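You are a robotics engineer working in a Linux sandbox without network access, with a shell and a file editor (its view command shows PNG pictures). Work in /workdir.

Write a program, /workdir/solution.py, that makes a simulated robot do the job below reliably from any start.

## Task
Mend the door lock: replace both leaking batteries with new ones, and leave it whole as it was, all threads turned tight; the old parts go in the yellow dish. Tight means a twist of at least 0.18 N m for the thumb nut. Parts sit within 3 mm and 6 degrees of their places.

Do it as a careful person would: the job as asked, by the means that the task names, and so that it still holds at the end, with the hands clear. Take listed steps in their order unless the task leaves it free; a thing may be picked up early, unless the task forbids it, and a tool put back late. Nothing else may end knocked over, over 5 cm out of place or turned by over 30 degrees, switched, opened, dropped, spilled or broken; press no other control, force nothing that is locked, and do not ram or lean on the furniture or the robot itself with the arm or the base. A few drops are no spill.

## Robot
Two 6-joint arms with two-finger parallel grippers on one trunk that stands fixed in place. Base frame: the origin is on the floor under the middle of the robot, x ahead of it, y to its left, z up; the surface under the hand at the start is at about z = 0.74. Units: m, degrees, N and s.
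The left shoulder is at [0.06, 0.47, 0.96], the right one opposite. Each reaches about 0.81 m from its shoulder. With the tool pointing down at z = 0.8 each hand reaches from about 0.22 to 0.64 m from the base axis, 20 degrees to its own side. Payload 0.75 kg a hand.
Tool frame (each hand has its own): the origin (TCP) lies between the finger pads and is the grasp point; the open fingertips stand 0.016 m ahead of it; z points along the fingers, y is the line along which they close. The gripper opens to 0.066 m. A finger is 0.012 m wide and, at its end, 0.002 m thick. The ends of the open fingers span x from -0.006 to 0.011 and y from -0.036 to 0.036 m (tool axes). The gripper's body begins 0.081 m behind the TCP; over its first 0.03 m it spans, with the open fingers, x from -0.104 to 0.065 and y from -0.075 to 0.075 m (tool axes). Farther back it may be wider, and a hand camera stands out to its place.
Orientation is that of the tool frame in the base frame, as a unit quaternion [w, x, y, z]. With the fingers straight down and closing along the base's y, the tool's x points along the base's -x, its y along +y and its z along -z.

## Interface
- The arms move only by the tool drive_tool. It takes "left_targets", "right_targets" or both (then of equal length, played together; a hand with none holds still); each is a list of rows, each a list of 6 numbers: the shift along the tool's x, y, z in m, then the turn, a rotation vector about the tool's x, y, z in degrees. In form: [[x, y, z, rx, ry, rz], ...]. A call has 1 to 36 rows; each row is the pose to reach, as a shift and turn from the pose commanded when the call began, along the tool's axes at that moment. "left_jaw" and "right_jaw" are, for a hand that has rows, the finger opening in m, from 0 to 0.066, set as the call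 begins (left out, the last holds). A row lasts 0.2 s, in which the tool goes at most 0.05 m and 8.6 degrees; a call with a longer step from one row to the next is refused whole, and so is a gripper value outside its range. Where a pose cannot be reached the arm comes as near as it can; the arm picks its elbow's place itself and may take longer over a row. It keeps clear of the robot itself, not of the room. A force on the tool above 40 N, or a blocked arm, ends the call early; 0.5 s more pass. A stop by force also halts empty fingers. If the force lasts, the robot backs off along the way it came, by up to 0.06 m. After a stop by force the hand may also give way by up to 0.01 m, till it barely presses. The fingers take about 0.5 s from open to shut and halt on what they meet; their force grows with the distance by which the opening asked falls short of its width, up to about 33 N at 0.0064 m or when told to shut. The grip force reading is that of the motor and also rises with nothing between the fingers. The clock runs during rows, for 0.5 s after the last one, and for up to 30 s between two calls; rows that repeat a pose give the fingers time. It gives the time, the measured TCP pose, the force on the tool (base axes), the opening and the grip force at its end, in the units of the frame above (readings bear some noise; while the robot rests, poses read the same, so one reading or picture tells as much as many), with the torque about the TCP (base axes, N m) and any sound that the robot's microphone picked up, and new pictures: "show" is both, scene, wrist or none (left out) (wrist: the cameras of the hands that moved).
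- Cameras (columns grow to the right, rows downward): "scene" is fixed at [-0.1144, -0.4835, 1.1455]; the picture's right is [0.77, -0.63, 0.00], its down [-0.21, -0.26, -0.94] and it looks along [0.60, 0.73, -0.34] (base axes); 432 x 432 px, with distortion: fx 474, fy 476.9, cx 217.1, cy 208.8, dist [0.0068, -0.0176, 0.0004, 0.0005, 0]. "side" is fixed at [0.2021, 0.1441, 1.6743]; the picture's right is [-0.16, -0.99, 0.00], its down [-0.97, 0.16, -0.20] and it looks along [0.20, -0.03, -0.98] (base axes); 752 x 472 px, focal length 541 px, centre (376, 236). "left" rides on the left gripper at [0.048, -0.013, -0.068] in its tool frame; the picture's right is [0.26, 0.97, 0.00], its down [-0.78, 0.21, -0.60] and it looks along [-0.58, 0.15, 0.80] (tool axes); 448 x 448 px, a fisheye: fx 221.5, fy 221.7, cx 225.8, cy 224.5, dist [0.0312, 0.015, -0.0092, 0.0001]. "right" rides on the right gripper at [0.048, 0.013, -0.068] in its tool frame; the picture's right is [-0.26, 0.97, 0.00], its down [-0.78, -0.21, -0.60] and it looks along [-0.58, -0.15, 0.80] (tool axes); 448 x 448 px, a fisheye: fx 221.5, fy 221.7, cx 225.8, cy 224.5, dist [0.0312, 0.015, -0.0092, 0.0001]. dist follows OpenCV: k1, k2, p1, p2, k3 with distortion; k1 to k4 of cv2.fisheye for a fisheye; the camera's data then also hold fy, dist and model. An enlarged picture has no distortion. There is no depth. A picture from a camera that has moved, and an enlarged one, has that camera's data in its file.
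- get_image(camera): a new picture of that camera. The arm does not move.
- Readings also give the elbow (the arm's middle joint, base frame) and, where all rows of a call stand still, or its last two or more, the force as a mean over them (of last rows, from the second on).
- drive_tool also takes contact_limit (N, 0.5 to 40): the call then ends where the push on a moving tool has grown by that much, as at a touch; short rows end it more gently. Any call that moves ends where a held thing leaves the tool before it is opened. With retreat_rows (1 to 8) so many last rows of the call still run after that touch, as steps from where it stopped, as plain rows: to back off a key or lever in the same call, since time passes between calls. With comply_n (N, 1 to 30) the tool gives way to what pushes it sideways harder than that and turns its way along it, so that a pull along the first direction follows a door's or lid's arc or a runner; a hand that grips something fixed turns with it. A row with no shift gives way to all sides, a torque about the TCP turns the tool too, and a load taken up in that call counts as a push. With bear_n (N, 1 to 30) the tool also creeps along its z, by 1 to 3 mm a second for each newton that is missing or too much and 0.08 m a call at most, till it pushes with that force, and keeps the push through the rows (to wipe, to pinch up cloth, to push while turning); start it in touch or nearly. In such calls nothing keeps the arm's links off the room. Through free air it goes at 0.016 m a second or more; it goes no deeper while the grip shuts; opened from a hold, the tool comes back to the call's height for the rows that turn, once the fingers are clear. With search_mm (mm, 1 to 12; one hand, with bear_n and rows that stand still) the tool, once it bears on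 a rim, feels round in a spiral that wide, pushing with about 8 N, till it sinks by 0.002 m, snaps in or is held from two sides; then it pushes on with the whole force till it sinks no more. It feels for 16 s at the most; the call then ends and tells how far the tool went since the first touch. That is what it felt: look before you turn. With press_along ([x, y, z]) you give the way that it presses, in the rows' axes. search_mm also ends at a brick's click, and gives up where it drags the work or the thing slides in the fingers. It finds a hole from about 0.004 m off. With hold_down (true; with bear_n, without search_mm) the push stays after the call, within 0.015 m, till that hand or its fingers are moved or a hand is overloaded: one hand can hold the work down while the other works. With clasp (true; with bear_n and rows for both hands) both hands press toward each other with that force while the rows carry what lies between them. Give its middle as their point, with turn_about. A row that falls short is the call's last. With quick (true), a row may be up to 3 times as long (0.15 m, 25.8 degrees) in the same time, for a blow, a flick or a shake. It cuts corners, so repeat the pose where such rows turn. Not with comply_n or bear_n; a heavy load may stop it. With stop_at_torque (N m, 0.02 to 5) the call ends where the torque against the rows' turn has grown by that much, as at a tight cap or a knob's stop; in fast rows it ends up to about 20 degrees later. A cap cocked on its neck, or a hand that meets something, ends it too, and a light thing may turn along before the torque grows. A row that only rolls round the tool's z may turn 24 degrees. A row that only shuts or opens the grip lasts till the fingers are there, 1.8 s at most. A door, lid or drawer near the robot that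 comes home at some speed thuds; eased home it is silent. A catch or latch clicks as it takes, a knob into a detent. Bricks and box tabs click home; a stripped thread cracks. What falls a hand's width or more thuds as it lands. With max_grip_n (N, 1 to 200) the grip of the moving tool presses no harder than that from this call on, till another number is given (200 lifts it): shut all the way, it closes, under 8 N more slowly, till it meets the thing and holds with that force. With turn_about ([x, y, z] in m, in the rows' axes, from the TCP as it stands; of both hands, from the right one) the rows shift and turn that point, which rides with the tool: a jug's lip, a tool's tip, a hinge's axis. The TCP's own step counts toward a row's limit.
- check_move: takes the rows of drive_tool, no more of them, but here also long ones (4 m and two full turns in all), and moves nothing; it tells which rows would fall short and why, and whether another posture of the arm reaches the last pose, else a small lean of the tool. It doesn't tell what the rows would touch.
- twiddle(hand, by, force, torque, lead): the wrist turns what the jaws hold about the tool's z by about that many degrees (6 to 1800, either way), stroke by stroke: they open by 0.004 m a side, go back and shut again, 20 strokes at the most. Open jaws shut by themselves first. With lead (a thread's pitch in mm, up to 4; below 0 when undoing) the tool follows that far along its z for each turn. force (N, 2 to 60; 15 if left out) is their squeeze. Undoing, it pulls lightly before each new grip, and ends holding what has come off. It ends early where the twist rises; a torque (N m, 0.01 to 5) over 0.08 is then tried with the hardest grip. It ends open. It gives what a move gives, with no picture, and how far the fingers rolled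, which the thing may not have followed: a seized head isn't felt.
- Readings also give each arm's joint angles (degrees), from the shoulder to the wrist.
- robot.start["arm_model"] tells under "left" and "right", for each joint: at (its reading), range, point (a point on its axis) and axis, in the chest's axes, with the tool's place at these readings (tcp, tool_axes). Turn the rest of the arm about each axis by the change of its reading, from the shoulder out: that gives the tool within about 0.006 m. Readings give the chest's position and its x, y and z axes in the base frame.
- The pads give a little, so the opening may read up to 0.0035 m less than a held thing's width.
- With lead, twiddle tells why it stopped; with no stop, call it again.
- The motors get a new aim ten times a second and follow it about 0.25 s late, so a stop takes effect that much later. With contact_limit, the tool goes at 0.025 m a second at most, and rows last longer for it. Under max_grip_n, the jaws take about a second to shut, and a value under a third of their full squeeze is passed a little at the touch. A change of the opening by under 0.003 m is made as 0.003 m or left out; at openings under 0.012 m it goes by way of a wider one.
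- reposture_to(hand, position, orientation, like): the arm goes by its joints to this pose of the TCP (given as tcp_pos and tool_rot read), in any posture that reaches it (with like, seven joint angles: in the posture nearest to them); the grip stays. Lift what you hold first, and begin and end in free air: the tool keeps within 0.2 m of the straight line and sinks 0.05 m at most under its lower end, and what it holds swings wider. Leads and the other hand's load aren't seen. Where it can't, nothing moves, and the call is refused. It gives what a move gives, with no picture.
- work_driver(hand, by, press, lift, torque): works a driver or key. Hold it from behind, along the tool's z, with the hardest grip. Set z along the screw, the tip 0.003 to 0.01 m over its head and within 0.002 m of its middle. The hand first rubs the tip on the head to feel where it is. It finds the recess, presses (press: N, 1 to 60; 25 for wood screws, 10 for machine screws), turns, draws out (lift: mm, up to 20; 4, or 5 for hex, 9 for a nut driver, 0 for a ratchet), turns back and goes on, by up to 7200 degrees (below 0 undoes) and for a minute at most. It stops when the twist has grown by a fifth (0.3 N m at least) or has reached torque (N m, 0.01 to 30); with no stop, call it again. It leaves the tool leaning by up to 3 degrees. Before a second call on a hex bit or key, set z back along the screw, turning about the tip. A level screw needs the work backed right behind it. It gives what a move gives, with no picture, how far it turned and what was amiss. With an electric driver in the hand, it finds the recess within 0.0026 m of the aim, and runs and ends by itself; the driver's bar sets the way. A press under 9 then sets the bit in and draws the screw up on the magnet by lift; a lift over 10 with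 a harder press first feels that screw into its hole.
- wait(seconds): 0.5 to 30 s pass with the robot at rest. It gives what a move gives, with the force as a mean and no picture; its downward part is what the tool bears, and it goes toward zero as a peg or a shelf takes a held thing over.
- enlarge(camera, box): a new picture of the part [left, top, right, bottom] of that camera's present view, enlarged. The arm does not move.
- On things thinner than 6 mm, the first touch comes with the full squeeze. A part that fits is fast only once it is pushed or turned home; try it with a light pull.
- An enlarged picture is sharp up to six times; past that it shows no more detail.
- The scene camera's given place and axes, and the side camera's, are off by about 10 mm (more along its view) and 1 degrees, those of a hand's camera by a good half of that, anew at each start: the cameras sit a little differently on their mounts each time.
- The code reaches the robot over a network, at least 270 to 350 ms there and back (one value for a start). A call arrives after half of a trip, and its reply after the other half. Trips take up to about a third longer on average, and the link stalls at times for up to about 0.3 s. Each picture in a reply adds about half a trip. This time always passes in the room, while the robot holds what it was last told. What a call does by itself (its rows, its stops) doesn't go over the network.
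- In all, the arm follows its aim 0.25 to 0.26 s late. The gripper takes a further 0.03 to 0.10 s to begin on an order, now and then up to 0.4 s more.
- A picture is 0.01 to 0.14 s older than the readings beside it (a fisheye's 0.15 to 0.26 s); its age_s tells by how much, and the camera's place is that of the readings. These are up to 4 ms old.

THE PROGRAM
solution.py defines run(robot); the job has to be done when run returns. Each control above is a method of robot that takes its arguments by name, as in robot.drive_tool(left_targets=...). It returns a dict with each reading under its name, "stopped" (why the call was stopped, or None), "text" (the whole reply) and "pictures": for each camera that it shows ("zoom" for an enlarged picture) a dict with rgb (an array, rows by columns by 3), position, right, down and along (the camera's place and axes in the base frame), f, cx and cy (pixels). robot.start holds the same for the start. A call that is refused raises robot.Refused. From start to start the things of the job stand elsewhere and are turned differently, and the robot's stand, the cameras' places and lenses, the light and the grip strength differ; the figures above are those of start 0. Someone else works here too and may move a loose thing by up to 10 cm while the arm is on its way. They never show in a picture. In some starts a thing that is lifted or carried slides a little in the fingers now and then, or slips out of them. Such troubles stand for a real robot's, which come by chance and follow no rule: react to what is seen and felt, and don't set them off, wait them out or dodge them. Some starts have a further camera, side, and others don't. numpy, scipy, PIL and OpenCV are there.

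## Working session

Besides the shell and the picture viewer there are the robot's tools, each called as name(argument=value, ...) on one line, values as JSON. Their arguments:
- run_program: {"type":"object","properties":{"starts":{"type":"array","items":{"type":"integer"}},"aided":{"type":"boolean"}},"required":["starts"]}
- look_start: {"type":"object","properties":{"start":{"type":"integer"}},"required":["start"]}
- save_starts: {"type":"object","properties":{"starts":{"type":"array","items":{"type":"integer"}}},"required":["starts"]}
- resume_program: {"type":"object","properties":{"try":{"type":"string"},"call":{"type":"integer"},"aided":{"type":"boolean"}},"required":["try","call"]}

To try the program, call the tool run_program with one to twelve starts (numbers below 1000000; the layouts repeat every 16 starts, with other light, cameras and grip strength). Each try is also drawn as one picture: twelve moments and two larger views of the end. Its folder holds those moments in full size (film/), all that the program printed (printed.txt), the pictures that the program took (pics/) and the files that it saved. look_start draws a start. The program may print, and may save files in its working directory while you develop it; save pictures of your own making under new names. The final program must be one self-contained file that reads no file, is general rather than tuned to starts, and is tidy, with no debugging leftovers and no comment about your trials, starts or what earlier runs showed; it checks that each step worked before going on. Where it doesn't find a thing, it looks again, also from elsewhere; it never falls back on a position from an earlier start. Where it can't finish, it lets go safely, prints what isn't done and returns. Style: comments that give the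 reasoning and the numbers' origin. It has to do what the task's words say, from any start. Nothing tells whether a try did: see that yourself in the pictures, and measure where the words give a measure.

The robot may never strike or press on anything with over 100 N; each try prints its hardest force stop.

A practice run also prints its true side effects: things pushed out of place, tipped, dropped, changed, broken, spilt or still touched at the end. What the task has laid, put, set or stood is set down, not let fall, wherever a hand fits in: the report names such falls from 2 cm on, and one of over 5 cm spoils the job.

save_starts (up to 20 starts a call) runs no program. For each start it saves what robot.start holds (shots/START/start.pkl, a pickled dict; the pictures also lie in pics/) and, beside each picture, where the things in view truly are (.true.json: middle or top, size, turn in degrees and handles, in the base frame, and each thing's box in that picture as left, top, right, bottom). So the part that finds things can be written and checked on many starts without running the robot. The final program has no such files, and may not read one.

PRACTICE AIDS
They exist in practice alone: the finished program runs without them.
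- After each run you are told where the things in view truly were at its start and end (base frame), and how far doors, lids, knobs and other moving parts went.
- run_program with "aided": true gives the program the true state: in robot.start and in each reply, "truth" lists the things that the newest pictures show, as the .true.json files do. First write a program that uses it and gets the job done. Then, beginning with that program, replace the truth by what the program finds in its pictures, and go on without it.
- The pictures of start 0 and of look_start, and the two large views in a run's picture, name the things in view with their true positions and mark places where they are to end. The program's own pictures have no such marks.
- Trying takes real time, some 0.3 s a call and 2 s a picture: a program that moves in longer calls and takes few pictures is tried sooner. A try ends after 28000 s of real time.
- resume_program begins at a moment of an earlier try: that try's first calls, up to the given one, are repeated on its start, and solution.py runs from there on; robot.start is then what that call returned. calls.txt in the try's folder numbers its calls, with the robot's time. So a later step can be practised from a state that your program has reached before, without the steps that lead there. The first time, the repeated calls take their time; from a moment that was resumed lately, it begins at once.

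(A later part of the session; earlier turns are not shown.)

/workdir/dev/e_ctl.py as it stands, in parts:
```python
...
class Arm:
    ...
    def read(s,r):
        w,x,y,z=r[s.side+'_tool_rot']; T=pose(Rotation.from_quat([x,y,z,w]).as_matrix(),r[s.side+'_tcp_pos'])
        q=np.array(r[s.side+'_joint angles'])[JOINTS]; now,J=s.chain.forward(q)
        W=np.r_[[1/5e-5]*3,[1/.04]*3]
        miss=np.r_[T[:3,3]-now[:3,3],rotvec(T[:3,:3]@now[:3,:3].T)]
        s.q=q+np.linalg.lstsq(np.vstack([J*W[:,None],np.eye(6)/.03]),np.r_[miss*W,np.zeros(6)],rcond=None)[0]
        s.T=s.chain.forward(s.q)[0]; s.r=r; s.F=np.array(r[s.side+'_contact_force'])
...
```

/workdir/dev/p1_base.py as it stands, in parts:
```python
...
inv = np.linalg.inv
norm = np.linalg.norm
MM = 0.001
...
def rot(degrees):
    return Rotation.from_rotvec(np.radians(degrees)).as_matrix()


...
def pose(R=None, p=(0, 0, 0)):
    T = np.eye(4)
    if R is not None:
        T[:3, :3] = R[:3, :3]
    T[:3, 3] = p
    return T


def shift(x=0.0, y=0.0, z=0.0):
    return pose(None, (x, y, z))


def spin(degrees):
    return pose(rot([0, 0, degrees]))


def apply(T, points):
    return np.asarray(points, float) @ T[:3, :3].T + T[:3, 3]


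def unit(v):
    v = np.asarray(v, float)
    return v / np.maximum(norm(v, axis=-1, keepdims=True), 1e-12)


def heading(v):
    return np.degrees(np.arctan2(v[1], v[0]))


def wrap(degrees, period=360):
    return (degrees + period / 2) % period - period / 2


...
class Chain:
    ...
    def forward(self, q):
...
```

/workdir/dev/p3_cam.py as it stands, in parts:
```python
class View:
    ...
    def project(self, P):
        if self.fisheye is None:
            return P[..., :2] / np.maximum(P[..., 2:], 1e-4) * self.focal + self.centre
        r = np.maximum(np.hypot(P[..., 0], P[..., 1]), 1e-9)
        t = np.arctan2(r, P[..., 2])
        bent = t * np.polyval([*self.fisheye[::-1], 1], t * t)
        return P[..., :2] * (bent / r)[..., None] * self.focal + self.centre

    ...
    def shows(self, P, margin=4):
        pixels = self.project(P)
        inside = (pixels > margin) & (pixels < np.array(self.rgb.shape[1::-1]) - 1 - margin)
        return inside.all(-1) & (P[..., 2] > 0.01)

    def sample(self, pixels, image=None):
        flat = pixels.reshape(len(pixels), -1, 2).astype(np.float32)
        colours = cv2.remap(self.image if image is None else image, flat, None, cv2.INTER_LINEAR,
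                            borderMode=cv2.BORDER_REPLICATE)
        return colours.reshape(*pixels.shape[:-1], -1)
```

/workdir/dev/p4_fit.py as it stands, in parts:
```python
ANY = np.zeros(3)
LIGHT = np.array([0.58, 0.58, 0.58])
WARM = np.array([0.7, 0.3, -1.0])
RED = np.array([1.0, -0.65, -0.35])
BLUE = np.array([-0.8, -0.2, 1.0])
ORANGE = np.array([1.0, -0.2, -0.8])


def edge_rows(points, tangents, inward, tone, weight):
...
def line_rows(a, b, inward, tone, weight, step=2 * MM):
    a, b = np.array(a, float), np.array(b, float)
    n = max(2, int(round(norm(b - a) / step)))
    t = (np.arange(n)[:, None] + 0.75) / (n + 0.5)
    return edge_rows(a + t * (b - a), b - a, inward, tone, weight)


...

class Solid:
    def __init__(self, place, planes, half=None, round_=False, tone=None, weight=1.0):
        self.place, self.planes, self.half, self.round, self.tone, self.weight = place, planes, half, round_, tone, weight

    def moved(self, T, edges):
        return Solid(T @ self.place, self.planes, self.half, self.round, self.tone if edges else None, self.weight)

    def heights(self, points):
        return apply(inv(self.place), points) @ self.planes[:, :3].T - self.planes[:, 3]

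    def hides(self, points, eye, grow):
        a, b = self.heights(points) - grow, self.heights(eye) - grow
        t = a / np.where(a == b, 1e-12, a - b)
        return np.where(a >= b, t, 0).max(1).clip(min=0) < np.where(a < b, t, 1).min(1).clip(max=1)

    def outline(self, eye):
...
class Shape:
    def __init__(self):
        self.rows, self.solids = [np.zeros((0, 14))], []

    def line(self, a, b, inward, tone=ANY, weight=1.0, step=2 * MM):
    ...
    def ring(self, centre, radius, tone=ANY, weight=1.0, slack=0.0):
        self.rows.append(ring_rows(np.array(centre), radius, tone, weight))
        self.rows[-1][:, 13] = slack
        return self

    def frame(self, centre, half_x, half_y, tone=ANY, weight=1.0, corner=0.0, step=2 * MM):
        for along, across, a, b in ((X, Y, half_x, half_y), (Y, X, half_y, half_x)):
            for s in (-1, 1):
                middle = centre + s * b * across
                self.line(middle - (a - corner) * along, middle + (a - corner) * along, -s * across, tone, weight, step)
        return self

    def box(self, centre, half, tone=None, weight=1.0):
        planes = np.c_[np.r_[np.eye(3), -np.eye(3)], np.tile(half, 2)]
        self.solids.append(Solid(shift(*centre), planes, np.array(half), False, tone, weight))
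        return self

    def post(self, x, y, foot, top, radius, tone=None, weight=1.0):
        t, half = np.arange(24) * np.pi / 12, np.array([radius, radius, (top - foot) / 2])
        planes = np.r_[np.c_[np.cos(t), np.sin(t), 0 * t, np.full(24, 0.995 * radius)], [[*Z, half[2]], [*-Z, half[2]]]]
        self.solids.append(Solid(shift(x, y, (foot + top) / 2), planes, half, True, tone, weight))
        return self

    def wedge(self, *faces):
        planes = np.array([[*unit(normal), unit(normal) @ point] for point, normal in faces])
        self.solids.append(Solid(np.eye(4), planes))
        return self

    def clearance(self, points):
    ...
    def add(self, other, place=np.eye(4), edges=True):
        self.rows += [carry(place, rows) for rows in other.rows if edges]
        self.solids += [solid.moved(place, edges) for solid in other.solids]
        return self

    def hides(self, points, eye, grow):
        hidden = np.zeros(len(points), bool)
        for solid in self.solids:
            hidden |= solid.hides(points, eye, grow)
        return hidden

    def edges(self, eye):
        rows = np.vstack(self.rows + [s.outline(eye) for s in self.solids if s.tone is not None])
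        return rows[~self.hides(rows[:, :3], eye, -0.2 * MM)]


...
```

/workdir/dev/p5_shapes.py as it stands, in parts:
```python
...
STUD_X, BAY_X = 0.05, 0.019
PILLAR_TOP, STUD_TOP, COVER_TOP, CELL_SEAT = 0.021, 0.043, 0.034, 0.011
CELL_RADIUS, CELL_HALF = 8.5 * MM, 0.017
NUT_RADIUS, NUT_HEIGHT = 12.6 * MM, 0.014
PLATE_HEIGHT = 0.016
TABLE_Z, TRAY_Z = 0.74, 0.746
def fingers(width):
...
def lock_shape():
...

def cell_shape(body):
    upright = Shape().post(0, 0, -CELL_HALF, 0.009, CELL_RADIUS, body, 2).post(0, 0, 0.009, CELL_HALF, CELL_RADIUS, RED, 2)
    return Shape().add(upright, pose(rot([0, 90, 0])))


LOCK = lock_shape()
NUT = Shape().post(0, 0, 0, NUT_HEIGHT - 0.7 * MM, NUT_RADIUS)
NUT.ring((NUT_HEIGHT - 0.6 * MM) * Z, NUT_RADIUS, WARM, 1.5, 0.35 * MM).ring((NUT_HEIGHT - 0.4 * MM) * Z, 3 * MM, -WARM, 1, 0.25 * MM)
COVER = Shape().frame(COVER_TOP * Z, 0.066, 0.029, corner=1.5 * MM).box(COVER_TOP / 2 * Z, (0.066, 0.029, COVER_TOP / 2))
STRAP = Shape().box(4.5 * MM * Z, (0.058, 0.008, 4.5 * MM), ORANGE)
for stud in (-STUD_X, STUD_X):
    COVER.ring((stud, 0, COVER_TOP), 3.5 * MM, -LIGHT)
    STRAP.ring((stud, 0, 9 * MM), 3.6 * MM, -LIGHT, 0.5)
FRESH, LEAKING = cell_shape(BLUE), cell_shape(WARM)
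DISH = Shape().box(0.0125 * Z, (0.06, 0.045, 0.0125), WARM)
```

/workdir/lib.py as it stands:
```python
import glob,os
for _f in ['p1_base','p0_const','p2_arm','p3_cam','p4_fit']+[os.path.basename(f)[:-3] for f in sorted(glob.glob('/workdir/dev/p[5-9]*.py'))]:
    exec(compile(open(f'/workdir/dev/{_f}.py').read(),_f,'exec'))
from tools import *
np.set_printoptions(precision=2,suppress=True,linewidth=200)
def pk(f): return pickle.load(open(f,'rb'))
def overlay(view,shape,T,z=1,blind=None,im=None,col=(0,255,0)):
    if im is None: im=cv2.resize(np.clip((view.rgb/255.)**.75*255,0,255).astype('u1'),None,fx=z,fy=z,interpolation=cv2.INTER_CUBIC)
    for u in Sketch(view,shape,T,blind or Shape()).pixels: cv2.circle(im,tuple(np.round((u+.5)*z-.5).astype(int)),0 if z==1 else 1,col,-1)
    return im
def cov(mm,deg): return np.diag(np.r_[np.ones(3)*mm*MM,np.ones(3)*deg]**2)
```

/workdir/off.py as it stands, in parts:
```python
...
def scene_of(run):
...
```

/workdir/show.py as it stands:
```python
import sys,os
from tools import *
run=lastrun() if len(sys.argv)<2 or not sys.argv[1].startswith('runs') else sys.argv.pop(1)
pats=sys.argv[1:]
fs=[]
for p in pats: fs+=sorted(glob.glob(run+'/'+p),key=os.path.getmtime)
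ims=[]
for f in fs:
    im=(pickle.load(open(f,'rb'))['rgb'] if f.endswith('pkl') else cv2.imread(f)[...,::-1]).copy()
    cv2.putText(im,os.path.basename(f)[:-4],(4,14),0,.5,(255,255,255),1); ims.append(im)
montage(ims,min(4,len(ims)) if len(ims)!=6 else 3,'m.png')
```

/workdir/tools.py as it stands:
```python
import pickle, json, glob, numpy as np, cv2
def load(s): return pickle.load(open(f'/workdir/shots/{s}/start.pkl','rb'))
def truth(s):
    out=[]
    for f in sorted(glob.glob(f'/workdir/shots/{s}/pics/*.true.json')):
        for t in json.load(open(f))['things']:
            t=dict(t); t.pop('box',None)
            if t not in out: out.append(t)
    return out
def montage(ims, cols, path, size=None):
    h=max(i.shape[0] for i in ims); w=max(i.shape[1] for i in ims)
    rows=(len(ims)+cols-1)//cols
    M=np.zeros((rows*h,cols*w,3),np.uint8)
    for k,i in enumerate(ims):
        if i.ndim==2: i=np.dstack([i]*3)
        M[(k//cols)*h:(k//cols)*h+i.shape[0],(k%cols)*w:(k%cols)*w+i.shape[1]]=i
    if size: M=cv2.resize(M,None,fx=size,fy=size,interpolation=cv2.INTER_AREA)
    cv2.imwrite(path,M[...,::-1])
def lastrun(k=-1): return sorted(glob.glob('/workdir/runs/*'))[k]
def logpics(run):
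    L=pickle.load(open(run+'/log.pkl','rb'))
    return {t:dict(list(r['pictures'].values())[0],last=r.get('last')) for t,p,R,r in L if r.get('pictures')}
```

```bash
cd /workdir; cat runs/016_start0/log.txt; cat > b2.py <<'E'
from lib import *
D=pk('runs/016_start0/D.pkl')
E=[];Tq=[]
for tag,aim,q,F,M,J,band in D:
    Jr=J.copy(); Jr[:3]=np.degrees(Jr[:3])
    tau=Jr.T@np.r_[F,M]; E.append(aim-q); Tq.append(tau); print(tag,aim-q,tau,F)
E=np.array(E);Tq=np.array(Tq)
for j in range(6):
    A=np.c_[E[:,j],np.ones(len(E))]; c=np.linalg.lstsq(A,Tq[:,j],rcond=None)[0]; print(j,c,np.degrees(c[0]),np.std(A@c-Tq[:,j]))
E
python3 b2.py
```

```text
     press #14 t 24 p [278.99 300.89 770.53] err [-1.01  0.89 -1.47] rot [0.26 0.17 0.1 ] w 0.0 F [ 3.5 -2.8  5.3] q6 8
     press #15 t 26 p [279.22 300.92 764.9 ] err [-0.78  0.92 -2.1 ] rot [0.32 0.24 0.21] w 0.0 F [-7.6  5.3  6.3] q6 8
     press #16 t 27 p [279.4  301.11 762.43] err [-0.6   1.11 -0.57] rot [0.28 0.21 0.31] w 0.0 F [ 4.3 -4.4 10.3] q6 8
     press #17 t 29 p [279.49 301.13 762.15] err [-0.51  1.13  3.15] rot [0.24 0.09 0.31] w 0.0 F [-4.5  6.  28.1] q6 8
   #18 drive_tool: stopped in row 4 (left hand): the force on the tool passed its limit at 42 N (the readings are from after the stop); the commanded pose is now the measured one ['stops so far: 1, the hardest at 42 N', 'stopped in row 4 (left hand): the force on the tool passed its limit at 42 N (the readings are from after the stop); the commanded pose is now the measured one']
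     press #18 t 30 p [280.24 301.72 762.91] err [0.24 1.72 7.91] rot [0.25 0.03 0.3 ] w 0.0 F [ 2.8 -0.7  2.2] q6 8
   #19 drive_tool: stopped in row 5 (left hand): the force on the tool passed its limit at 43 N (the readings are from after the stop); the commanded pose is now the measured one ['stops so far: 2, the hardest at 43 N', 'stopped in row 5 (left hand): the force on the tool passed its limit at 43 N (the readings are from after the stop); the commanded pose is now the measured one']
     press #19 t 32 p [280.23 301.51 762.58] err [ 0.23  1.51 12.58] rot [ 0.28 -0.02  0.31] w 0.0 F [ 1.  -1.2  5.7] q6 8
   #20 drive_tool: stopped in row 6 (left hand): the force on the tool passed its limit at 40 N (the readings are from after the stop); the commanded pose is now the measured one ['stops so far: 3, the hardest at 43 N', 'stopped in row 6 (left hand): the force on the tool passed its limit at 40 N (the readings are from after the stop); the commanded pose is now the measured one']
     press #20 t 34 p [280.21 301.63 762.51] err [ 0.21  1.63 17.51] rot [0.36 0.02 0.32] w 0.0 F [ 1.1 -0.9  6.7] q6 8
   #21 drive_tool: stopped in row 5 (left hand): the force on the tool passed its limit at 50 N (the readings are from after the stop); the commanded pose is now the measured one ['stops so far: 4, the hardest at 50 N', 'stopped in row 5 (left hand): the force on the tool passed its limit at 50 N (the readings are from after the stop); the commanded pose is now the measured one']
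     press #21 t 36 p [280.19 301.52 762.51] err [ 0.19  1.52 22.51] rot [ 0.4  -0.01  0.29] w 0.0 F [ 0.5 -2.   5.6] q6 9
   #22 drive_tool: None ['stops so far: 4, the hardest at 50 N']
   #23 drive_tool: None ['stops so far: 4, the hardest at 50 N']
   #24 drive_tool: None ['stops so far: 4, the hardest at 50 N']
   #25 drive_tool: None ['stops so far: 4, the hardest at 50 N']
   #26 drive_tool: None ['stops so far: 4, the hardest at 50 N']
   #27 drive_tool: None ['stops so far: 4, the hardest at 50 N']
   #28 drive_tool: None ['stops so far: 4, the hardest at 50 N']
   #29 drive_tool: None ['stops so far: 4, the hardest at 50 N']
   #30 drive_tool: None ['stops so far: 4, the hardest at 50 N']
   #31 drive_tool: None ['stops so far: 4, the hardest at 50 N']
   #32 drive_tool: None ['stops so far: 4, the hardest at 50 N']
   #33 drive_tool: None ['stops so far: 4, the hardest at 50 N']
   #34 drive_tool: None ['stops so far: 4, the hardest at 50 N']
   #35 drive_tool: None ['stops so far: 4, the hardest at 50 N']
   #36 drive_tool: None ['stops so far: 4, the hardest at 50 N']
     press #36 t 62 p [260.3  119.21 772.32] err [ 0.3  -0.79  0.32] rot [-0.05  0.1   0.24] w 0.0 F [ 2.3 -2.9  5. ] q6 30
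   #37 drive_tool: None ['stops so far: 4, the hardest at 50 N']
     press #37 t 64 p [259.9  119.73 767.04] err [-0.1  -0.27  0.04] rot [0.08 0.19 0.09] w 0.0 F [ 0.  -0.9  4.4] q6 30
   #38 drive_tool: None ['stops so far: 4, the hardest at 50 N']
     press #38 t 66 p [259.93 120.1  762.91] err [-0.07  0.1  -0.09] rot [ 0.18  0.09 -0.01] w 0.0 F [-0.8  0.5  4.4] q6 30
   #39 drive_tool: None ['stops so far: 4, the hardest at 50 N']
     press #39 t 67 p [260.12 119.91 761.7 ] err [ 0.12 -0.09  2.7 ] rot [ 0.15  0.07 -0.01] w 0.0 F [-0.2  1.9 12.3] q6 30
   #40 drive_tool: None ['stops so far: 4, the hardest at 50 N']
     press #40 t 69 p [260.18 119.93 761.42] err [ 0.18 -0.07  6.42] rot [ 0.13 -0.01 -0.01] w 0.0 F [-0.3  3.  21.6] q6 30
   #41 drive_tool: None ['stops so far: 4, the hardest at 50 N']
     press #41 t 71 p [260.28 119.82 761.32] err [ 0.28 -0.18 11.32] rot [ 0.08 -0.06 -0.02] w 0.0 F [-4.2  8.7 32.4] q6 30
   #42 drive_tool: stopped in row 7 (left hand): the force on the tool passed its limit at 44 N (the readings are from after the stop); the commanded pose is now the measured one ['stops so far: 5, the hardest at 50 N', 'stopped in row 7 (left hand): the force on the tool passed its limit at 44 N (the readings are from after the stop); the commanded pose is now the measured one']
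     press #42 t 73 p [260.1  119.73 761.72] err [ 0.1  -0.27 16.72] rot [ 0.05 -0.07 -0.03] w 0.0 F [-2.2  2.8  6.2] q6 30
   #43 drive_tool: stopped in row 6 (left hand): the force on the tool passed its limit at 47 N (the readings are from after the stop); the commanded pose is now the measured one ['stops so far: 6, the hardest at 50 N', 'stopped in row 6 (left hand): the force on the tool passed its limit at 47 N (the readings are from after the stop); the commanded pose is now the measured one']
     press #43 t 75 p [260.22 119.63 761.92] err [ 0.22 -0.37 21.92] rot [-0.11  0.14 -0.01] w 0.0 F [-2.2  2.2  2.9] q6 30
   #44 drive_tool: None ['stops so far: 6, the hardest at 50 N']
free [-0.09  0.52  0.25  0.47 -0.04 -0.24] [ 0.04 -0.75 -1.93  0.04 -0.63 -0.  ] [ 3.3 -2.7  2. ]
free [-0.01  0.42  0.55  0.52 -0.35 -0.02] [-0.   -1.43 -2.89  0.01 -0.78  0.03] [ 4.4 -3.5  4.4]
free [ 0.18  0.63  0.1   0.33 -0.46  0.  ] [-0.38 -0.18  1.68 -0.07  1.43  0.05] [-3.6  4.3  3.8]
free [-0.29  0.51 -0.48  0.37 -0.28 -0.4 ] [0.11 1.19 3.81 0.16 2.05 0.04] [-7.3  4.8 -0.1]
free [-0.06  0.81 -0.49  0.56 -0.19 -0.28] [-0.08  1.02  4.3  -0.13  2.48 -0.06] [-8.2  6.8  1.4]
free [ 0.06  0.72 -0.37  0.51 -0.24 -0.44] [-0.43  0.97  4.66 -0.14  2.67 -0.  ] [-8.6  8.4  1.7]
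free [-0.09  0.53 -0.35  0.3  -0.12  0.09] [0.21 0.98 3.24 0.24 1.69 0.06] [-6.6  3.8 -0.2]
free [-0.12  0.13  0.03  0.84  0.32 -0.62] [ 0.28 -0.85 -2.34  0.01 -0.82 -0.04] [ 3.9 -4.1  0.5]
press [-0.29  0.83  0.39  1.06 -0.04 -0.91] [ 0.02 -1.94 -2.45  0.01 -0.51 -0.  ] [ 3.5 -2.8  5.3]
press [-0.26  0.64 -0.42  1.08 -0.05 -1.01] [ 0.21  0.44  3.84 -0.04  2.24 -0.09] [-7.6  5.3  6.3]
press [-0.2   0.97  0.47  1.06 -0.31 -1.04] [ 0.18 -3.69 -3.86  0.12 -0.84  0.06] [ 4.3 -4.4 10.3]
press [ 0.14  1.77 -0.06  1.16 -0.92 -1.14] [-0.63 -5.72  0.26 -0.15  2.1   0.07] [-4.5  6.  28.1]
press [-0.06  0.15  0.01  0.71  0.1  -0.44] [-0.26 -0.8  -1.21 -0.16 -0.2  -0.06] [ 2.8 -0.7  2.2]
press [-0.06  0.15  0.01  0.71  0.1  -0.44] [ 0.18 -1.7  -1.3  -0.05 -0.12 -0.08] [ 1.  -1.2  5.7]
press [-0.06  0.15  0.01  0.71  0.1  -0.44] [ 0.06 -2.1  -1.53 -0.07 -0.24 -0.05] [ 1.1 -0.9  6.7]
press [-0.06  0.15  0.01  0.71  0.1  -0.44] [ 0.37 -1.97 -1.61  0.08 -0.42 -0.01] [ 0.5 -2.   5.6]
free [-0.26 -0.5  -0.39  0.97  0.3  -0.59] [-0.15  0.38  0.13 -0.03  0.01 -0.02] [ 0.6 -0.2 -0.8]
free [-0.41 -0.54  0.06  0.91  0.2  -0.05] [ 0.08 -1.12 -3.5  -0.05 -1.57 -0.03] [ 4.7 -8.5  1.2]
free [-0.07 -0.08 -0.25  0.76  0.6  -0.27] [-0.21 -1.24 -1.36 -0.14 -0.66 -0.05] [ 1.3 -1.   1.8]
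free [-0.15  0.39 -0.05  1.02  0.4  -0.6 ] [-0.46 -1.31 -0.88 -0.16 -0.22  0.  ] [1.  0.6 2.7]
free [-0.4   0.26  0.15  0.94 -0.12 -0.74] [ 0.5  -1.54 -1.04  0.16  0.21 -0.01] [-0.7 -1.3  4.5]
free [-0.32 -0.44  0.22  0.75  0.37 -0.55] [-0.14 -1.07 -3.12  0.04 -1.66  0.04] [ 4.1 -6.8  0.2]
free [ 0.07  0.34  0.13  0.57  0.41 -0.33] [-0.61 -2.19 -2.76 -0.14 -1.04  0.11] [ 3.3 -3.3  3.8]
free [-0.14 -0.37 -0.36  1.47  0.2  -0.66] [-0.15  1.86  3.28 -0.18  1.2  -0.1 ] [-3.3  7.  -2. ]
press [ 0.08  0.43  0.2   0.93 -0.09 -0.79] [-0.33 -2.32 -2.17  0.07 -0.35  0.1 ] [ 2.3 -2.9  5. ]
press [-0.04  0.41  0.17  0.91 -0.19 -0.62] [ 0.1  -1.62 -0.91  0.14  0.15  0.08] [ 0.  -0.9  4.4]
press [-0.08  0.41  0.13  1.12 -0.2  -0.44] [ 0.16 -1.25 -0.16  0.11  0.53  0.02] [-0.8  0.5  4.4]
press [-0.07  0.79  0.16  1.33 -0.57 -0.57] [-0.31 -4.13 -1.2  -0.09  0.84  0.  ] [-0.2  1.9 12.3]
press [-0.1   1.35  0.1   1.43 -1.02 -0.68] [-0.48 -7.53 -2.47 -0.14  1.19 -0.02] [-0.3  3.  21.6]
press [-0.1   2.06  0.06  1.66 -1.62 -0.82] [ -0.3  -10.33  -1.49  -0.06   2.76   0.03] [-4.2  8.7 32.4]
press [-0.08 -0.39 -0.44  1.31  0.28 -0.57] [ 0.27 -2.06  0.01 -0.01  0.45 -0.06] [-2.2  2.8  6.2]
press [-0.08 -0.39 -0.44  1.31  0.28 -0.57] [ 0.38 -0.74  0.53  0.03  0.43 -0.05] [-2.2  2.2  2.9]
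0 [-1.05 -0.17] -60.399441092207624 0.2571985721497069
1 [-2.67 -0.58] -153.14739677236906 1.8744612598537123
2 [-6.69 -0.64] -383.5665296248534 1.4480790179038574
3 [-0.08  0.05] -4.304281322201427 0.10731398584415139
4 [-1.65  0.23] -94.33570346929463 0.9849593268196273
5 [-0. -0.] -0.0032924312482143854 0.05447272435268046
```

```bash
cd /workdir; python3 - <<'E'
from lib import *
for t in truth(0): print({k:v for k,v in t.items()})
for s in range(16):
    for t in truth(s):
        if t['name']=='leaflet' and 'centre' in t: print(s,t['centre'],t['size'],t['yaw'],t.get('tilt')); break
E
```

```text
{'name': 'door lock', 'centre': [0.392, 0.184, 0.778], 'size': [0.27, 0.138, 0.064], 'yaw': -71.0, 'tilt': 0, 'foot_top_z': [0.746, 0.81]}
{'name': 'battery cover', 'centre': [0.379, 0.121, 0.779], 'size': [0.132, 0.058, 0.034], 'yaw': -71.0, 'tilt': 0, 'foot_top_z': [0.762, 0.796]}
{'name': 'fresh battery', 'centre': [0.541, -0.064, 0.748], 'size': [0.017, 0.034, 0.017], 'yaw': -31.0, 'tilt': 0, 'foot_top_z': [0.74, 0.757]}
{'name': 'fresh battery', 'centre': [0.456, -0.158, 0.755], 'size': [0.017, 0.034, 0.017], 'yaw': 121.0, 'tilt': 7, 'foot_top_z': [0.745, 0.764]}
{'name': 'thumb nut', 'centre': [0.363, 0.169, 0.803], 'size': [0.026, 0.026, 0.014], 'yaw': -71.0, 'tilt': 0, 'foot_top_z': [0.796, 0.81]}
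{'name': 'thumb nut', 'centre': [0.395, 0.074, 0.803], 'size': [0.026, 0.026, 0.014], 'yaw': -71.0, 'tilt': 0, 'foot_top_z': [0.796, 0.81]}
{'name': 'yellow dish', 'top': [0.279, -0.101, 0.75], 'size': [0.108, 0.078], 'yaw': -90.0}
{'name': 'yellow dish', 'centre': [0.279, -0.101, 0.758], 'size': [0.12, 0.09, 0.025], 'yaw': -90.0, 'tilt': 0, 'foot_top_z': [0.746, 0.771]}
{'name': 'repair tray', 'centre': [0.34, 0.093, 0.747], 'size': [0.58, 0.3, 0.014], 'yaw': -90.0, 'tilt': 0, 'foot_top_z': [0.74, 0.754]}
{'name': 'cell rest', 'centre': [0.414, -0.097, 0.753], 'size': [0.08, 0.048, 0.015], 'yaw': -90.0, 'tilt': 0, 'foot_top_z': [0.746, 0.761]}
{'name': 'leaflet', 'centre': [0.7, 0.099, 0.873], 'size': [0.42, 0.193, 0.265], 'yaw': -90.0, 'tilt': 0, 'foot_top_z': [0.74, 1.005]}
{'name': 'recycling tub', 'centre': [0.468, -0.31, 0.75], 'size': [0.12, 0.08, 0.02], 'yaw': -90.0, 'tilt': 0, 'foot_top_z': [0.74, 0.76]}
0 [0.7, 0.099, 0.873] [0.42, 0.193, 0.265] -90.0 0
1 [0.698, 0.082, 0.873] [0.42, 0.193, 0.265] -91.0 0
3 [0.688, 0.091, 0.873] [0.42, 0.193, 0.265] -81.0 0
4 [0.677, 0.122, 0.873] [0.42, 0.193, 0.265] -87.0 0
5 [0.742, 0.131, 0.873] [0.42, 0.193, 0.265] -95.0 0
6 [0.659, 0.243, 0.873] [0.42, 0.193, 0.265] -96.0 0
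7 [0.727, -0.011, 0.873] [0.42, 0.193, 0.265] -95.0 0
9 [0.725, 0.056, 0.873] [0.42, 0.193, 0.265] -100.0 0
10 [0.738, 0.1, 0.873] [0.42, 0.193, 0.265] -85.0 0
13 [0.636, 0.08, 0.873] [0.42, 0.193, 0.265] -88.0 0
14 [0.689, 0.072, 0.873] [0.42, 0.193, 0.265] -86.0 0
15 [0.663, 0.192, 0.873] [0.42, 0.193, 0.265] -88.0 0
```

```bash
cd /workdir; ls runs/014_start0 runs/013_start0 | head -80; python3 show.py runs/014_start0 'pic_a0*' 'pic_b0*' 'pic_u0_16*' 'pic_u1_50*' 'pic_e03*' 'pic_e07*'
```

```text
runs/013_start0:
calls.txt
ck_bare.pkl
film
film.png
log.txt
pic_c00.pkl
pic_c01.pkl
pic_c02.pkl
pic_c03.pkl
pic_c04.pkl
pic_c05.pkl
pic_c06.pkl
pic_c07.pkl
pic_c08.pkl
pic_g0.pkl
pic_g1.pkl
pic_g2.pkl
pic_s00.pkl
pic_s01.pkl
pic_s02.pkl
pic_s03.pkl
pic_s04.pkl
pics
printed.txt
solution.py

runs/014_start0:
calls.txt
ck_empty.pkl
film
film.png
log.txt
pic_a0.pkl
pic_a1.pkl
pic_b0.pkl
pic_b1.pkl
pic_e00.pkl
pic_e01.pkl
pic_e02.pkl
pic_e03.pkl
pic_e04.pkl
pic_e05.pkl
pic_e06.pkl
pic_e07.pkl
pic_e08.pkl
pic_e09.pkl
pic_e10.pkl
pic_e11.pkl
pic_u0_16.pkl
pic_u0_50.pkl
pic_u0_6.pkl
pic_u1_16.pkl
pic_u1_50.pkl
pic_u1_6.pkl
pics
printed.txt
solution.py
```

View /workdir/m.png

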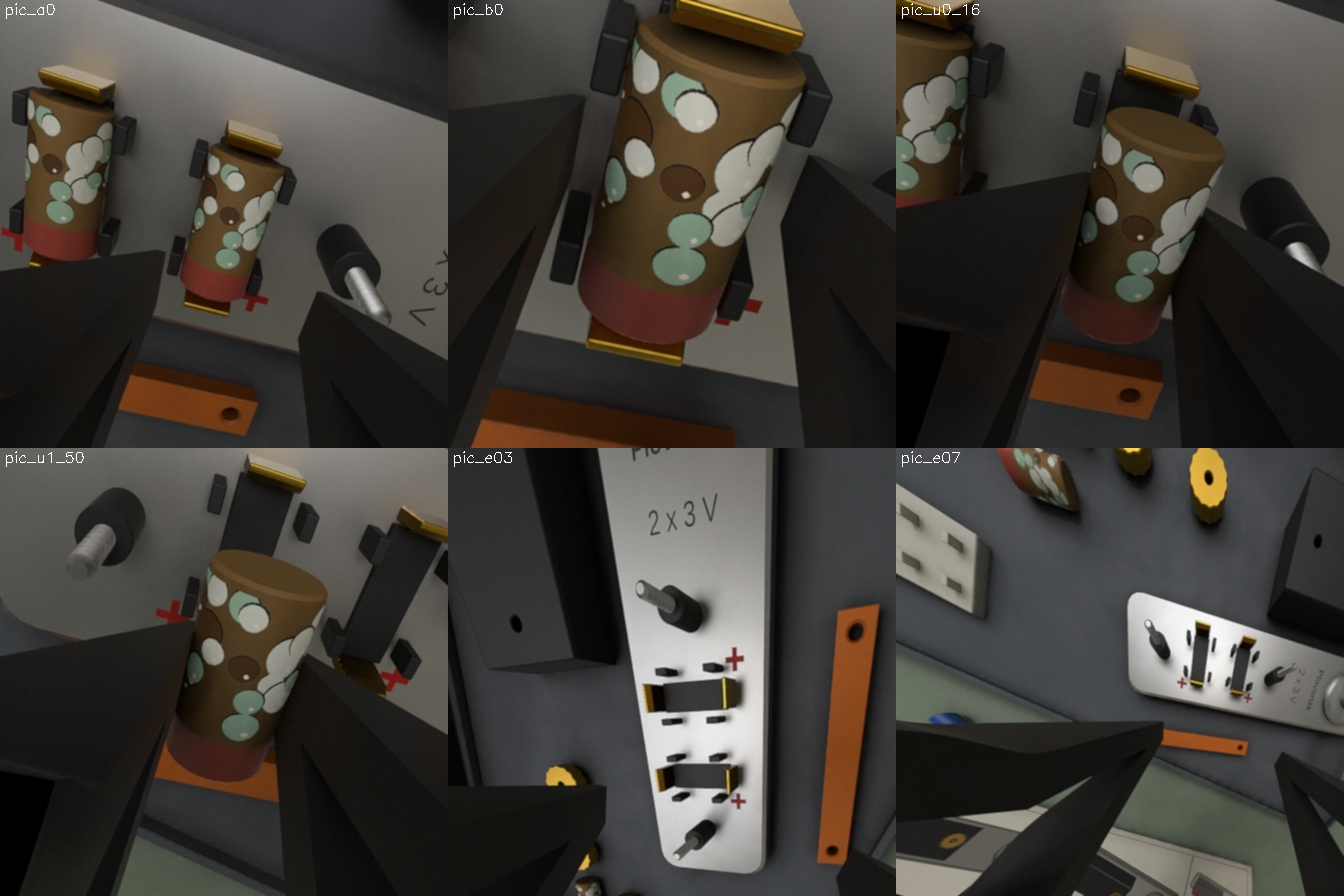

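```bash
cd /workdir; cp -r dev dev_old; python3 - <<'E'
import re
s=open('dev/p4_fit.py').read()
s=s.replace('''ORANGE = np.array([1.0, -0.2, -0.8])
''','''ORANGE = np.array([1.0, -0.2, -0.8])
GREEN = np.array([-0.5, 1.5, -1.0])
''')
s=s.replace('''class Solid:
    def __init__(self, place, planes, half=None, round_=False, tone=None, weight=1.0):
        self.place, self.planes, self.half, self.round, self.tone, self.weight = place, planes, half, round_, tone, weight

    def moved(self, T, edges):
        return Solid(T @ self.place, self.planes, self.half, self.round, self.tone if edges else None, self.weight)

''','''class Solid(namedtuple("Solid", "place planes half round tone weight", defaults=(None, False, None, 1.0))):
''')
s=s.replace('''        self.rows, self.solids = [np.zeros((0, 14))], []
''','''        self.rows, self.solids, self.outlined = [np.zeros((0, 14))], [], []
''')
s=s.replace('''    def box(self, centre, half, tone=None, weight=1.0):
        planes = np.c_[np.r_[np.eye(3), -np.eye(3)], np.tile(half, 2)]
        self.solids.append(Solid(shift(*centre), planes, np.array(half), False, tone, weight))
        return self
''','''    def solid(self, solid):
        self.solids.append(solid)
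        self.outlined += [solid] * (solid.tone is not None)
        return self

    def box(self, centre, half, tone=None, weight=1.0):
        planes = np.c_[np.r_[np.eye(3), -np.eye(3)], np.tile(half, 2)]
        return self.solid(Solid(shift(*centre), planes, np.array(half), False, tone, weight))

    def basin(self, half, wall, tone):
        self.outlined += Shape().box((0, 0, 0), half, tone).solids
        for side in (X, -X, Y, -Y):
            self.box(side * (np.array(half) - wall / 2), np.where(side, wall / 2, half))
        return self
''')
s=s.replace('''        self.solids.append(Solid(shift(x, y, (foot + top) / 2), planes, half, True, tone, weight))
        return self
''','''        return self.solid(Solid(shift(x, y, (foot + top) / 2), planes, half, True, tone, weight))
''')
s=s.replace('''        self.solids.append(Solid(np.eye(4), planes))
        return self
''','''        return self.solid(Solid(np.eye(4), planes))
''')
s=s.replace('''        self.solids += [solid.moved(place, edges) for solid in other.solids]
''','''        self.solids += [solid._replace(place=place @ solid.place) for solid in other.solids]
        self.outlined += [solid._replace(place=place @ solid.place) for solid in other.outlined if edges]
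''')
s=s.replace("[s.outline(eye) for s in self.solids if s.tone is not None]","[solid.outline(eye) for solid in self.outlined]")
s=s.replace('''    n = max(2, int(round(norm(b - a) / step)))''','''    n = int(np.clip(round(norm(b - a) / step), 2, 60))''')
open('dev/p4_fit.py','w').write(s)

s=open('dev/p5_shapes.py').read()
a=s.index('def cell_shape')
s=s[:a].replace("CELL_RADIUS, CELL_HALF = 8.5 * MM, 0.017\nNUT_RADIUS, NUT_HEIGHT = 12.6 * MM, 0.014\n","CELL_RADIUS, NUT_RADIUS = 8.22 * MM, 12.6 * MM\n")+'''def cell_shape(body):
    upright = Shape().post(0, 0, -16.2 * MM, 7.4 * MM, CELL_RADIUS, body, 2)
    upright.post(0, 0, 7.4 * MM, 14.6 * MM, CELL_RADIUS, RED, 2)
    return Shape().add(upright, pose(rot([0, 90, 0])))


def nut_shape():
    shape = Shape().post(0, 0, -7 * MM, 6.3 * MM, NUT_RADIUS)
    return shape.ring(6.4 * MM * Z, NUT_RADIUS, WARM, 1.5, 0.35 * MM).ring(6.6 * MM * Z, 3 * MM, -WARM, 1, 0.25 * MM)


def cover_shape():
    shape = Shape().frame(0.017 * Z, 0.066, 0.029, corner=1.5 * MM).box((0, 0, 0), (0.066, 0.029, 0.017))
    return shape.ring((STUD_X, 0, 0.017), 3.5 * MM, -LIGHT, 2).ring((-STUD_X, 0, 0.017), 3.5 * MM, -LIGHT, 2)


def strap_shape():
    shape = Shape().box((0, 0, 0), (0.058, 0.008, 4.5 * MM), ORANGE)
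    return shape.ring((STUD_X, 0, 4.5 * MM), 3.6 * MM, -LIGHT, 0.5).ring((-STUD_X, 0, 4.5 * MM), 3.6 * MM, -LIGHT, 0.5)


def rest_shape():
    shape = Shape().box(-4.5 * MM * Z, (0.04, 0.024, 3 * MM), LIGHT)
    return shape.box(3 * MM * Z, (0.033, 0.015, 4.5 * MM))


def leaflet_shape():
    return Shape().wedge((0 * Z, [0, -1, 0.73]), (0.215 * X, X), (-0.215 * X, -X), (0.2 * Y, Y), (0 * Z, -Z))


Patch = namedtuple("Patch", "colour x y half_x half_y")
Kind = namedtuple("Kind", "name shape half period face patches")

LOCK = Kind("lock", lock_shape(), (0.07, 0.034, PLATE_HEIGHT), 360, 0.048,
            [Patch("yellow", x, 0, 0.011, 0.011) for x in (-STUD_X, STUD_X)])
NUT = Kind("thumb nut", nut_shape(), (NUT_RADIUS, NUT_RADIUS, 0.007), 30, 0.003, [Patch("yellow", 0, 0, 0.012, 0.012)])
COVER = Kind("cover", cover_shape(), (0.066, 0.029, 0.017), 180, 0.005, [Patch("dark", 0, 0, 0.068, 0.031)])
STRAP = Kind("strap", strap_shape(), (0.058, 0.008, 4.5 * MM), 180, 0.002, [Patch("orange", 0, 0, 0.058, 0.008)])
FRESH = Kind("fresh cell", cell_shape(BLUE), (0.017, CELL_RADIUS, CELL_RADIUS), 360, 0,
             [Patch("blue", -0.004, 0, 0.012, 0.008), Patch("red", 0.011, 0, 0.003, 0.007)])
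LEAKING = Kind("leaking cell", cell_shape(ANY), FRESH.half, 360, 0,
               [Patch("brown", -0.004, 0, 0.012, 0.008), Patch("red", 0.011, 0, 0.003, 0.007)])
DISH = Kind("yellow dish", Shape().basin((0.06, 0.045, 0.0125), 3 * MM, WARM), (0.06, 0.045, 0.0125), 180, 0.005,
            [Patch("yellow", 0, 0, 0.06, 0.045)])
TRAY = Kind("tray", Shape().basin((0.29, 0.15, 0.007), 5 * MM, -GREEN), (0.29, 0.15, 0.007), 180, 0.007,
            [Patch("not green", 0, 0, 0.29, 0.15)])
REST = Kind("cell rest", rest_shape(), (0.04, 0.024, 7.5 * MM), 180, -0.002, [Patch("white", 0, 0, 0.04, 0.024)])
TUB = Kind("tub", Shape().basin((0.06, 0.04, 0.01), 3 * MM, -RED), (0.06, 0.04, 0.01), 180, 0.005,
           [Patch("deep green", 0, 0, 0.06, 0.04)])
LEAFLET = Kind("leaflet", leaflet_shape(), (0.21, 0, 0), 360, 0, [Patch("white", 0, 0.01, 0.21, 0.01)])
'''
open('dev/p5_shapes.py','w').write(s)
E
cat > b3.py <<'E'
from off import *
for s in range(32,40):
    sc,shots,W=scene_of('runs/015_start%d'%s)
    T={}
    for t in truth(s-32):
        if 'centre' in t: T.setdefault(t['name'],t)
    for tag,sh,tr in shots('BD' if s%2 else 'CE'):
        out=[]
        def col(p):
            P=apply(inv(sh.camera),np.array([p]))
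            return sh.view.sample(sh.view.project(P))[0].astype(int) if sh.view.shows(P)[0] else None
        f=lambda n,*d:apply(shift(*T[n]['centre'])@spin(T[n]['yaw']),d) if n in T else np.array([0,0,2.])
        print(s,tag,'tray',col(f('repair tray',0,-.12,0)),'table',col(f('repair tray',.1,.17,0)),'cover',col(f('battery cover',0,0,.017)),'rest',col(f('cell rest',0,0,0)),'leaf',col(f('leaflet',.1,-.092,-.128)),'dish',col(f('yellow dish',0,0,-.008)),'tub',col(f('recycling tub',0,0,-.008)),'nut',col(f('thumb nut',.007,0,.007)),'cell',col(f('fresh battery',0,-.003,0)),'plate',col(f('door lock',-.12,-.035,-.016)))
E
python3 b3.py
```

```text
32 C tray None table [144 145 112] cover None rest [224 202 175] leaf [209 190 162] dish None tub [ 84 115  80] nut None cell [ 60  90 143] plate [0 0 0]
32 E tray None table [147 152 120] cover None rest [235 220 188] leaf [214 199 169] dish None tub [ 83 120  80] nut None cell [131 137 106] plate None
33 B tray [90 86 82] table [124 127  99] cover [42 39 35] rest [194 178 153] leaf [161 147 125] dish [211 156  47] tub [ 64 102  64] nut [48 34 13] cell [ 47  74 123] plate [110  99  84]
33 D tray [82 81 77] table [113 119  96] cover [42 39 35] rest [174 163 142] leaf [167 155 136] dish [199 149  47] tub [33 39 28] nut [15  7  0] cell [40 44 53] plate [89 82 72]
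34 C tray None table [124 130 103] cover None rest [193 180 160] leaf None dish None tub [0 0 0] nut None cell [ 52  74 113] plate [120 113  99]
34 E tray None table [106 111  89] cover None rest [148 137 120] leaf None dish [183 140  54] tub [63 96 65] nut None cell [107 114  93] plate None
35 B tray [63 58 54] table [34 28 22] cover [46 41 36] rest [176 158 132] leaf [155 137 114] dish [178 129  50] tub None nut [103  71  16] cell [ 62  81 120] plate [111  98  80]
35 D tray None table [92 95 78] cover [38 37 33] rest [173 164 143] leaf [179 169 147] dish [179 138  53] tub [58 91 57] nut [110  78  16] cell [44 61 91] plate None
36 C tray None table [92 99 77] cover [0 1 1] rest [169 161 138] leaf [146 138 119] dish None tub [2 4 1] nut [0 0 0] cell [ 62  81 121] plate None
36 E tray None table [102 104  81] cover None rest [180 163 139] leaf [172 155 133] dish None tub [ 79 107  73] nut None cell [33 51 85] plate [0 0 0]
37 B tray [88 89 84] table [119 128 101] cover [55 54 50] rest [192 182 160] leaf [167 156 135] dish [213 161  50] tub [ 67 108  71] nut [122  88  29] cell [ 79 105 157] plate [138 129 111]
37 D tray [75 80 79] table [20 20 17] cover [44 44 44] rest [168 165 151] leaf [19 20 17] dish [206 165  58] tub [25 25 22] nut [0 0 0] cell [ 37  72 132] plate None
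38 C tray None table [52 52 43] cover None rest None leaf [163 145 120] dish None tub None nut None cell [29 46 73] plate None
38 E tray None table [79 80 72] cover None rest None leaf [183 163 140] dish None tub [74 98 67] nut None cell [133  41  40] plate None
39 B tray [77 74 71] table [112 116  90] cover [50 46 41] rest [181 167 143] leaf [24 22 17] dish [195 145  43] tub [60 96 60] nut [111  79  17] cell [123  58  70] plate [74 67 53]
39 D tray [68 63 58] table [114 112  86] cover [38 33 28] rest [172 153 127] leaf [157 139 114] dish [191 137  42] tub [22 20 14] nut [109  72  11] cell [32 29 22] plate [125 112 100]
```

```bash
cd /workdir; sed -i 's/GREEN = np.array(\[-0.5, 1.5, -1.0\])/GREEN = np.array([-0.7, 1.6, -0.9])/' dev/p4_fit.py; cat > dev/p7_plan.py <<'E'


BENCH_LOW, BENCH_HIGH = np.array([0.17, -0.46]), np.array([0.72, 0.60])


def colour_mask(rgb, seen, colour):
    r, g, b = np.moveaxis(rgb + 5.0, -1, 0)
    light = r + g + b
    green = (g * g > 1.16 * r * b) & (r < 1.15 * g)
    table = np.median(light[green & seen]) if (green & seen).any() else light.max()
    grey = ~green & (b > 0.7 * r) & (b < 1.3 * r)
    return {"blue": (b > 1.6 * r) & (b > 1.2 * g),
            "red": (r > 1.65 * g) & (b > 0.65 * g),
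            "orange": (r > 1.55 * g) & (b < 0.65 * g),
            "yellow": (r > 1.1 * g) & (r < 1.6 * g) & (b < 0.55 * g),
            "brown": (r > 1.15 * g) & (b < 0.75 * g) | (light > table),
            "deep green": (g > 1.25 * r) & (g > 1.25 * b),
            "not green": ~green,
            "white": grey & (light > table),
            "dark": grey & (light < 0.47 * table)}[colour]


class Shot:
    def __init__(self, arm, view):
        self.arm, self.view, self.q, self.width = arm, view, arm.q, arm.width

    @property
    def camera(self):
        return self.arm.chain.forward(self.q + self.arm.offsets)[0] @ self.arm.mount

    def colours(self, points):
        P = apply(inv(self.camera), points)
        mount = self.arm.mount
        hidden = fingers(self.width).hides(apply(mount, P).reshape(-1, 3), mount[:3, 3], 2 * MM).reshape(P.shape[:-1])
        steep = unit(self.camera[:3, 3] - points)[..., 2] > 0.6
        return self.view.sample(self.view.project(P)), self.view.shows(P) & (unit(P)[..., 2] > 0.45) & steep & ~hidden


def spot(shots, kind, floor=TRAY_Z, least=0.4):
    size = min(min(p.half_x, p.half_y) for p in kind.patches)
    step, border = np.clip(size / 8, 2 * MM, 5 * MM), np.clip(size / 4, 5 * MM, 0.02)
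    xs, ys = (np.arange(a, b, step) for a, b in zip(BENCH_LOW, BENCH_HIGH))
    points = np.stack(np.broadcast_arrays(xs[:, None], ys, floor + kind.half[2] + kind.face), -1)
    looks = [shot.colours(points) for shot in shots]
    times = sum(seen for _, seen in looks).astype(np.float32)
    maps = {p.colour: np.dstack([sum(colour_mask(rgb, seen, p.colour) & seen for rgb, seen in looks) / times.clip(1),
                                 times.clip(0, 1)]).astype(np.float32) for p in kind.patches}
    radius = max(np.hypot(abs(p.x) + p.half_x, abs(p.y) + p.half_y) for p in kind.patches) + 2 * border
    offsets = np.mgrid[-int(radius / step):int(radius / step) + 1, -int(radius / step):int(radius / step) + 1] * step
    yaws = np.linspace(0, kind.period, int(np.ceil(np.radians(kind.period) * radius / border)), endpoint=False)
    scores = np.zeros((len(yaws), *times.shape), np.float32)
    for score, yaw in zip(scores, yaws):
        u, v = np.tensordot(rot([0, 0, -yaw])[:2, :2], offsets, 1)

        def share(colour, x, y, half_x, half_y, least_seen):
            kernel = ((np.abs(u - x) <= half_x) & (np.abs(v - y) <= half_y)).astype(np.float32)
            sums = cv2.filter2D(maps[colour], -1, kernel / kernel.sum(), borderType=cv2.BORDER_CONSTANT)
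            return sums[..., 0] / np.maximum(sums[..., 1], least_seen)

        fits = []
        for colour, x, y, a, b in kind.patches:
            sides = [(x, y - b - border, a, border / 2), (x, y + b + border, a, border / 2),
                     (x - a - border, y, border / 2, b), (x + a + border, y, border / 2, b)]
            spill = np.array([share(colour, *side, 0.3) for side in sides[:1 if kind is LEAFLET else 4]])
            fits.append(share(colour, x, y, a, b, 0.7) - (spill.max(0) + spill.mean(0)) / 2)
        score[:] = (np.min(fits, axis=0) + np.mean(fits, axis=0)) / 2
    best, found = scores.max(0), []
    while best.max() > least:
        i = np.unravel_index(best.argmax(), best.shape)
        found.append(shift(*points[i] - kind.face * Z) @ spin(yaws[scores[:, i[0], i[1]].argmax()]))
        if DEBUG: SCORES.append(best.max())
        best[norm(points - points[i], axis=-1) < 1.2 * max(kind.half)] = 0
    return found
DEBUG=True; SCORES=[]
E
cat > b4.py <<'E'
from off import *
import lib,time
names={'tray':'repair tray','yellow dish':'yellow dish','cell rest':'cell rest','tub':'recycling tub','leaflet':'leaflet','fresh cell':'fresh battery','lock':'battery cover','cover':'battery cover','thumb nut':'thumb nut'}
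kinds=[globals()[k] for k in sys.argv[1:]] if (sys:=__import__('sys')) else 0
for s in range(32,40):
    sc,shots,W=scene_of('runs/015_start%d'%s)
    S=list(shots('ABCDE')); TT=[t for t in truth(s-32)+[t for _,_,tr in S for t in tr] if 'centre' in t]
    for k in kinds:
        t0=time.time(); out=''
        for tag,g in ([('all',[x[1] for x in S]),('L',[x[1] for x in S[:3]])] if k in(TRAY,LEAFLET) else [(x[0],[x[1]]) for x in S]):
            SCORES.clear(); f=spot(g,k,least=.25); out+=' |'+tag
            for T,sco in zip(f,SCORES):
                ts=[t for t in TT if t['name']==names.get(k.name)]
                if not ts: out+=' X%.2f@%s'%(sco,T[:2,3]); continue
                t=min(ts,key=lambda t:norm(T[:2,3]-t['centre'][:2])); c=np.array(t['centre'])
                if k is LEAFLET: c=apply(shift(*c)@spin(t['yaw']),[0,-.0965,0])
                d=norm(T[:2,3]-c[:2]); dy=wrap(heading(T[:2,0])-t['yaw']-90*(k is FRESH),k.period if k is not LOCK else 180)
                out+=' %.2f(%.0f,%.0f)'%(sco,d*1000,dy) if d<.03+max(k.half)/3 else ' X%.2f@%s'%(sco,T[:2,3])
        print(s,k.name,'%.1fs'%(time.time()-t0),out)
E
python3 b4.py TRAY LEAFLET; python3 b4.py FRESH LOCK | sort -k2,2 -s
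```

```text
32 tray 2.3s  |all 0.91(19,0) X0.48@[0.69 0.13] |L 0.96(15,0) X0.50@[0.68 0.06]
32 leaflet 14.7s  |all X0.93@[0.72 0.11] X0.59@[ 0.72 -0.14] X0.49@[0.72 0.36] X0.32@[0.24 0.29] X0.27@[0.34 0.06] |L X0.98@[ 0.72 -0.08] 0.85(40,1) X0.49@[0.72 0.36] X0.32@[0.24 0.29] X0.29@[0.34 0.06] X0.26@[ 0.43 -0.26]
33 tray 2.3s  |all 0.94(10,4) |L 0.96(9,1)
33 leaflet 15.1s  |all 0.91(12,0) X0.61@[ 0.72 -0.13] X0.44@[0.72 0.32] |L 0.97(9,0) X0.63@[ 0.72 -0.13] X0.44@[0.72 0.31] X0.27@[0.33 0.17] X0.26@[ 0.41 -0.28]
34 tray 2.2s  |all 0.93(9,1) |L 0.94(5,1)
34 leaflet 14.0s  |all 0.76(14,-2) X0.37@[ 0.72 -0.2 ] X0.35@[0.72 0.27] X0.26@[0.34 0.19] |L 0.95(7,0) X0.58@[ 0.64 -0.22] X0.39@[0.61 0.28] X0.33@[0.34 0.16]
35 tray 2.2s  |all 0.92(11,-2) X0.49@[0.68 0.13] |L 0.93(6,-2) X0.49@[0.68 0.12]
35 leaflet 14.3s  |all X0.96@[0.72 0.09] X0.62@[ 0.72 -0.16] X0.47@[0.56 0.29] |L X0.97@[0.72 0.04] X0.58@[ 0.72 -0.21] X0.57@[0.57 0.24] X0.29@[0.31 0.12] X0.26@[ 0.34 -0.25]
36 tray 2.2s  |all 0.92(7,-1) X0.50@[0.72 0.07] |L 0.91(10,-1) X0.50@[0.72 0.06]
36 leaflet 13.8s  |all X0.99@[0.72 0.12] X0.62@[0.72 0.37] X0.55@[ 0.72 -0.13] X0.26@[0.34 0.27] |L X1.00@[ 0.72 -0.04] X0.81@[0.72 0.21] X0.54@[ 0.26 -0.06] X0.35@[0.57 0.42] X0.28@[0.34 0.27]
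37 tray 2.2s  |all 0.91(6,-2) X0.31@[0.7  0.18] |L 0.93(11,-2) X0.31@[0.7  0.18]
37 leaflet 13.3s  |all 0.75(13,0) X0.45@[0.72 0.38] X0.33@[ 0.61 -0.12] X0.28@[0.26 0.16] |L 0.91(11,-1) X0.49@[0.67 0.38] X0.47@[ 0.62 -0.12] X0.28@[0.26 0.16]
38 tray 2.2s  |all 0.94(17,2) X0.63@[0.66 0.22] |L 0.95(17,2) X0.63@[0.66 0.22]
38 leaflet 13.9s  |all X0.96@[0.72 0.26] X0.69@[0.57 0.46] X0.57@[0.53 0.09] X0.29@[ 0.72 -0.09] |L X0.96@[0.72 0.24] X0.76@[0.57 0.45] X0.60@[ 0.72 -0.01] X0.25@[0.48 0.06]
39 tray 2.2s  |all 0.90(7,3) X0.32@[ 0.72 -0.08] |L 0.91(12,3) X0.26@[ 0.72 -0.09]
39 leaflet 14.2s  |all 0.82(3,0) X0.53@[ 0.72 -0.24] X0.39@[0.65 0.25] |L 0.98(4,0) X0.58@[ 0.61 -0.26] X0.40@[0.65 0.25] X0.36@[0.31 0.09] X0.25@[0.35 0.34]
Still running in the background as job /tmp/bash_jobs.1000/d7810711a40d (pid 3292).
```

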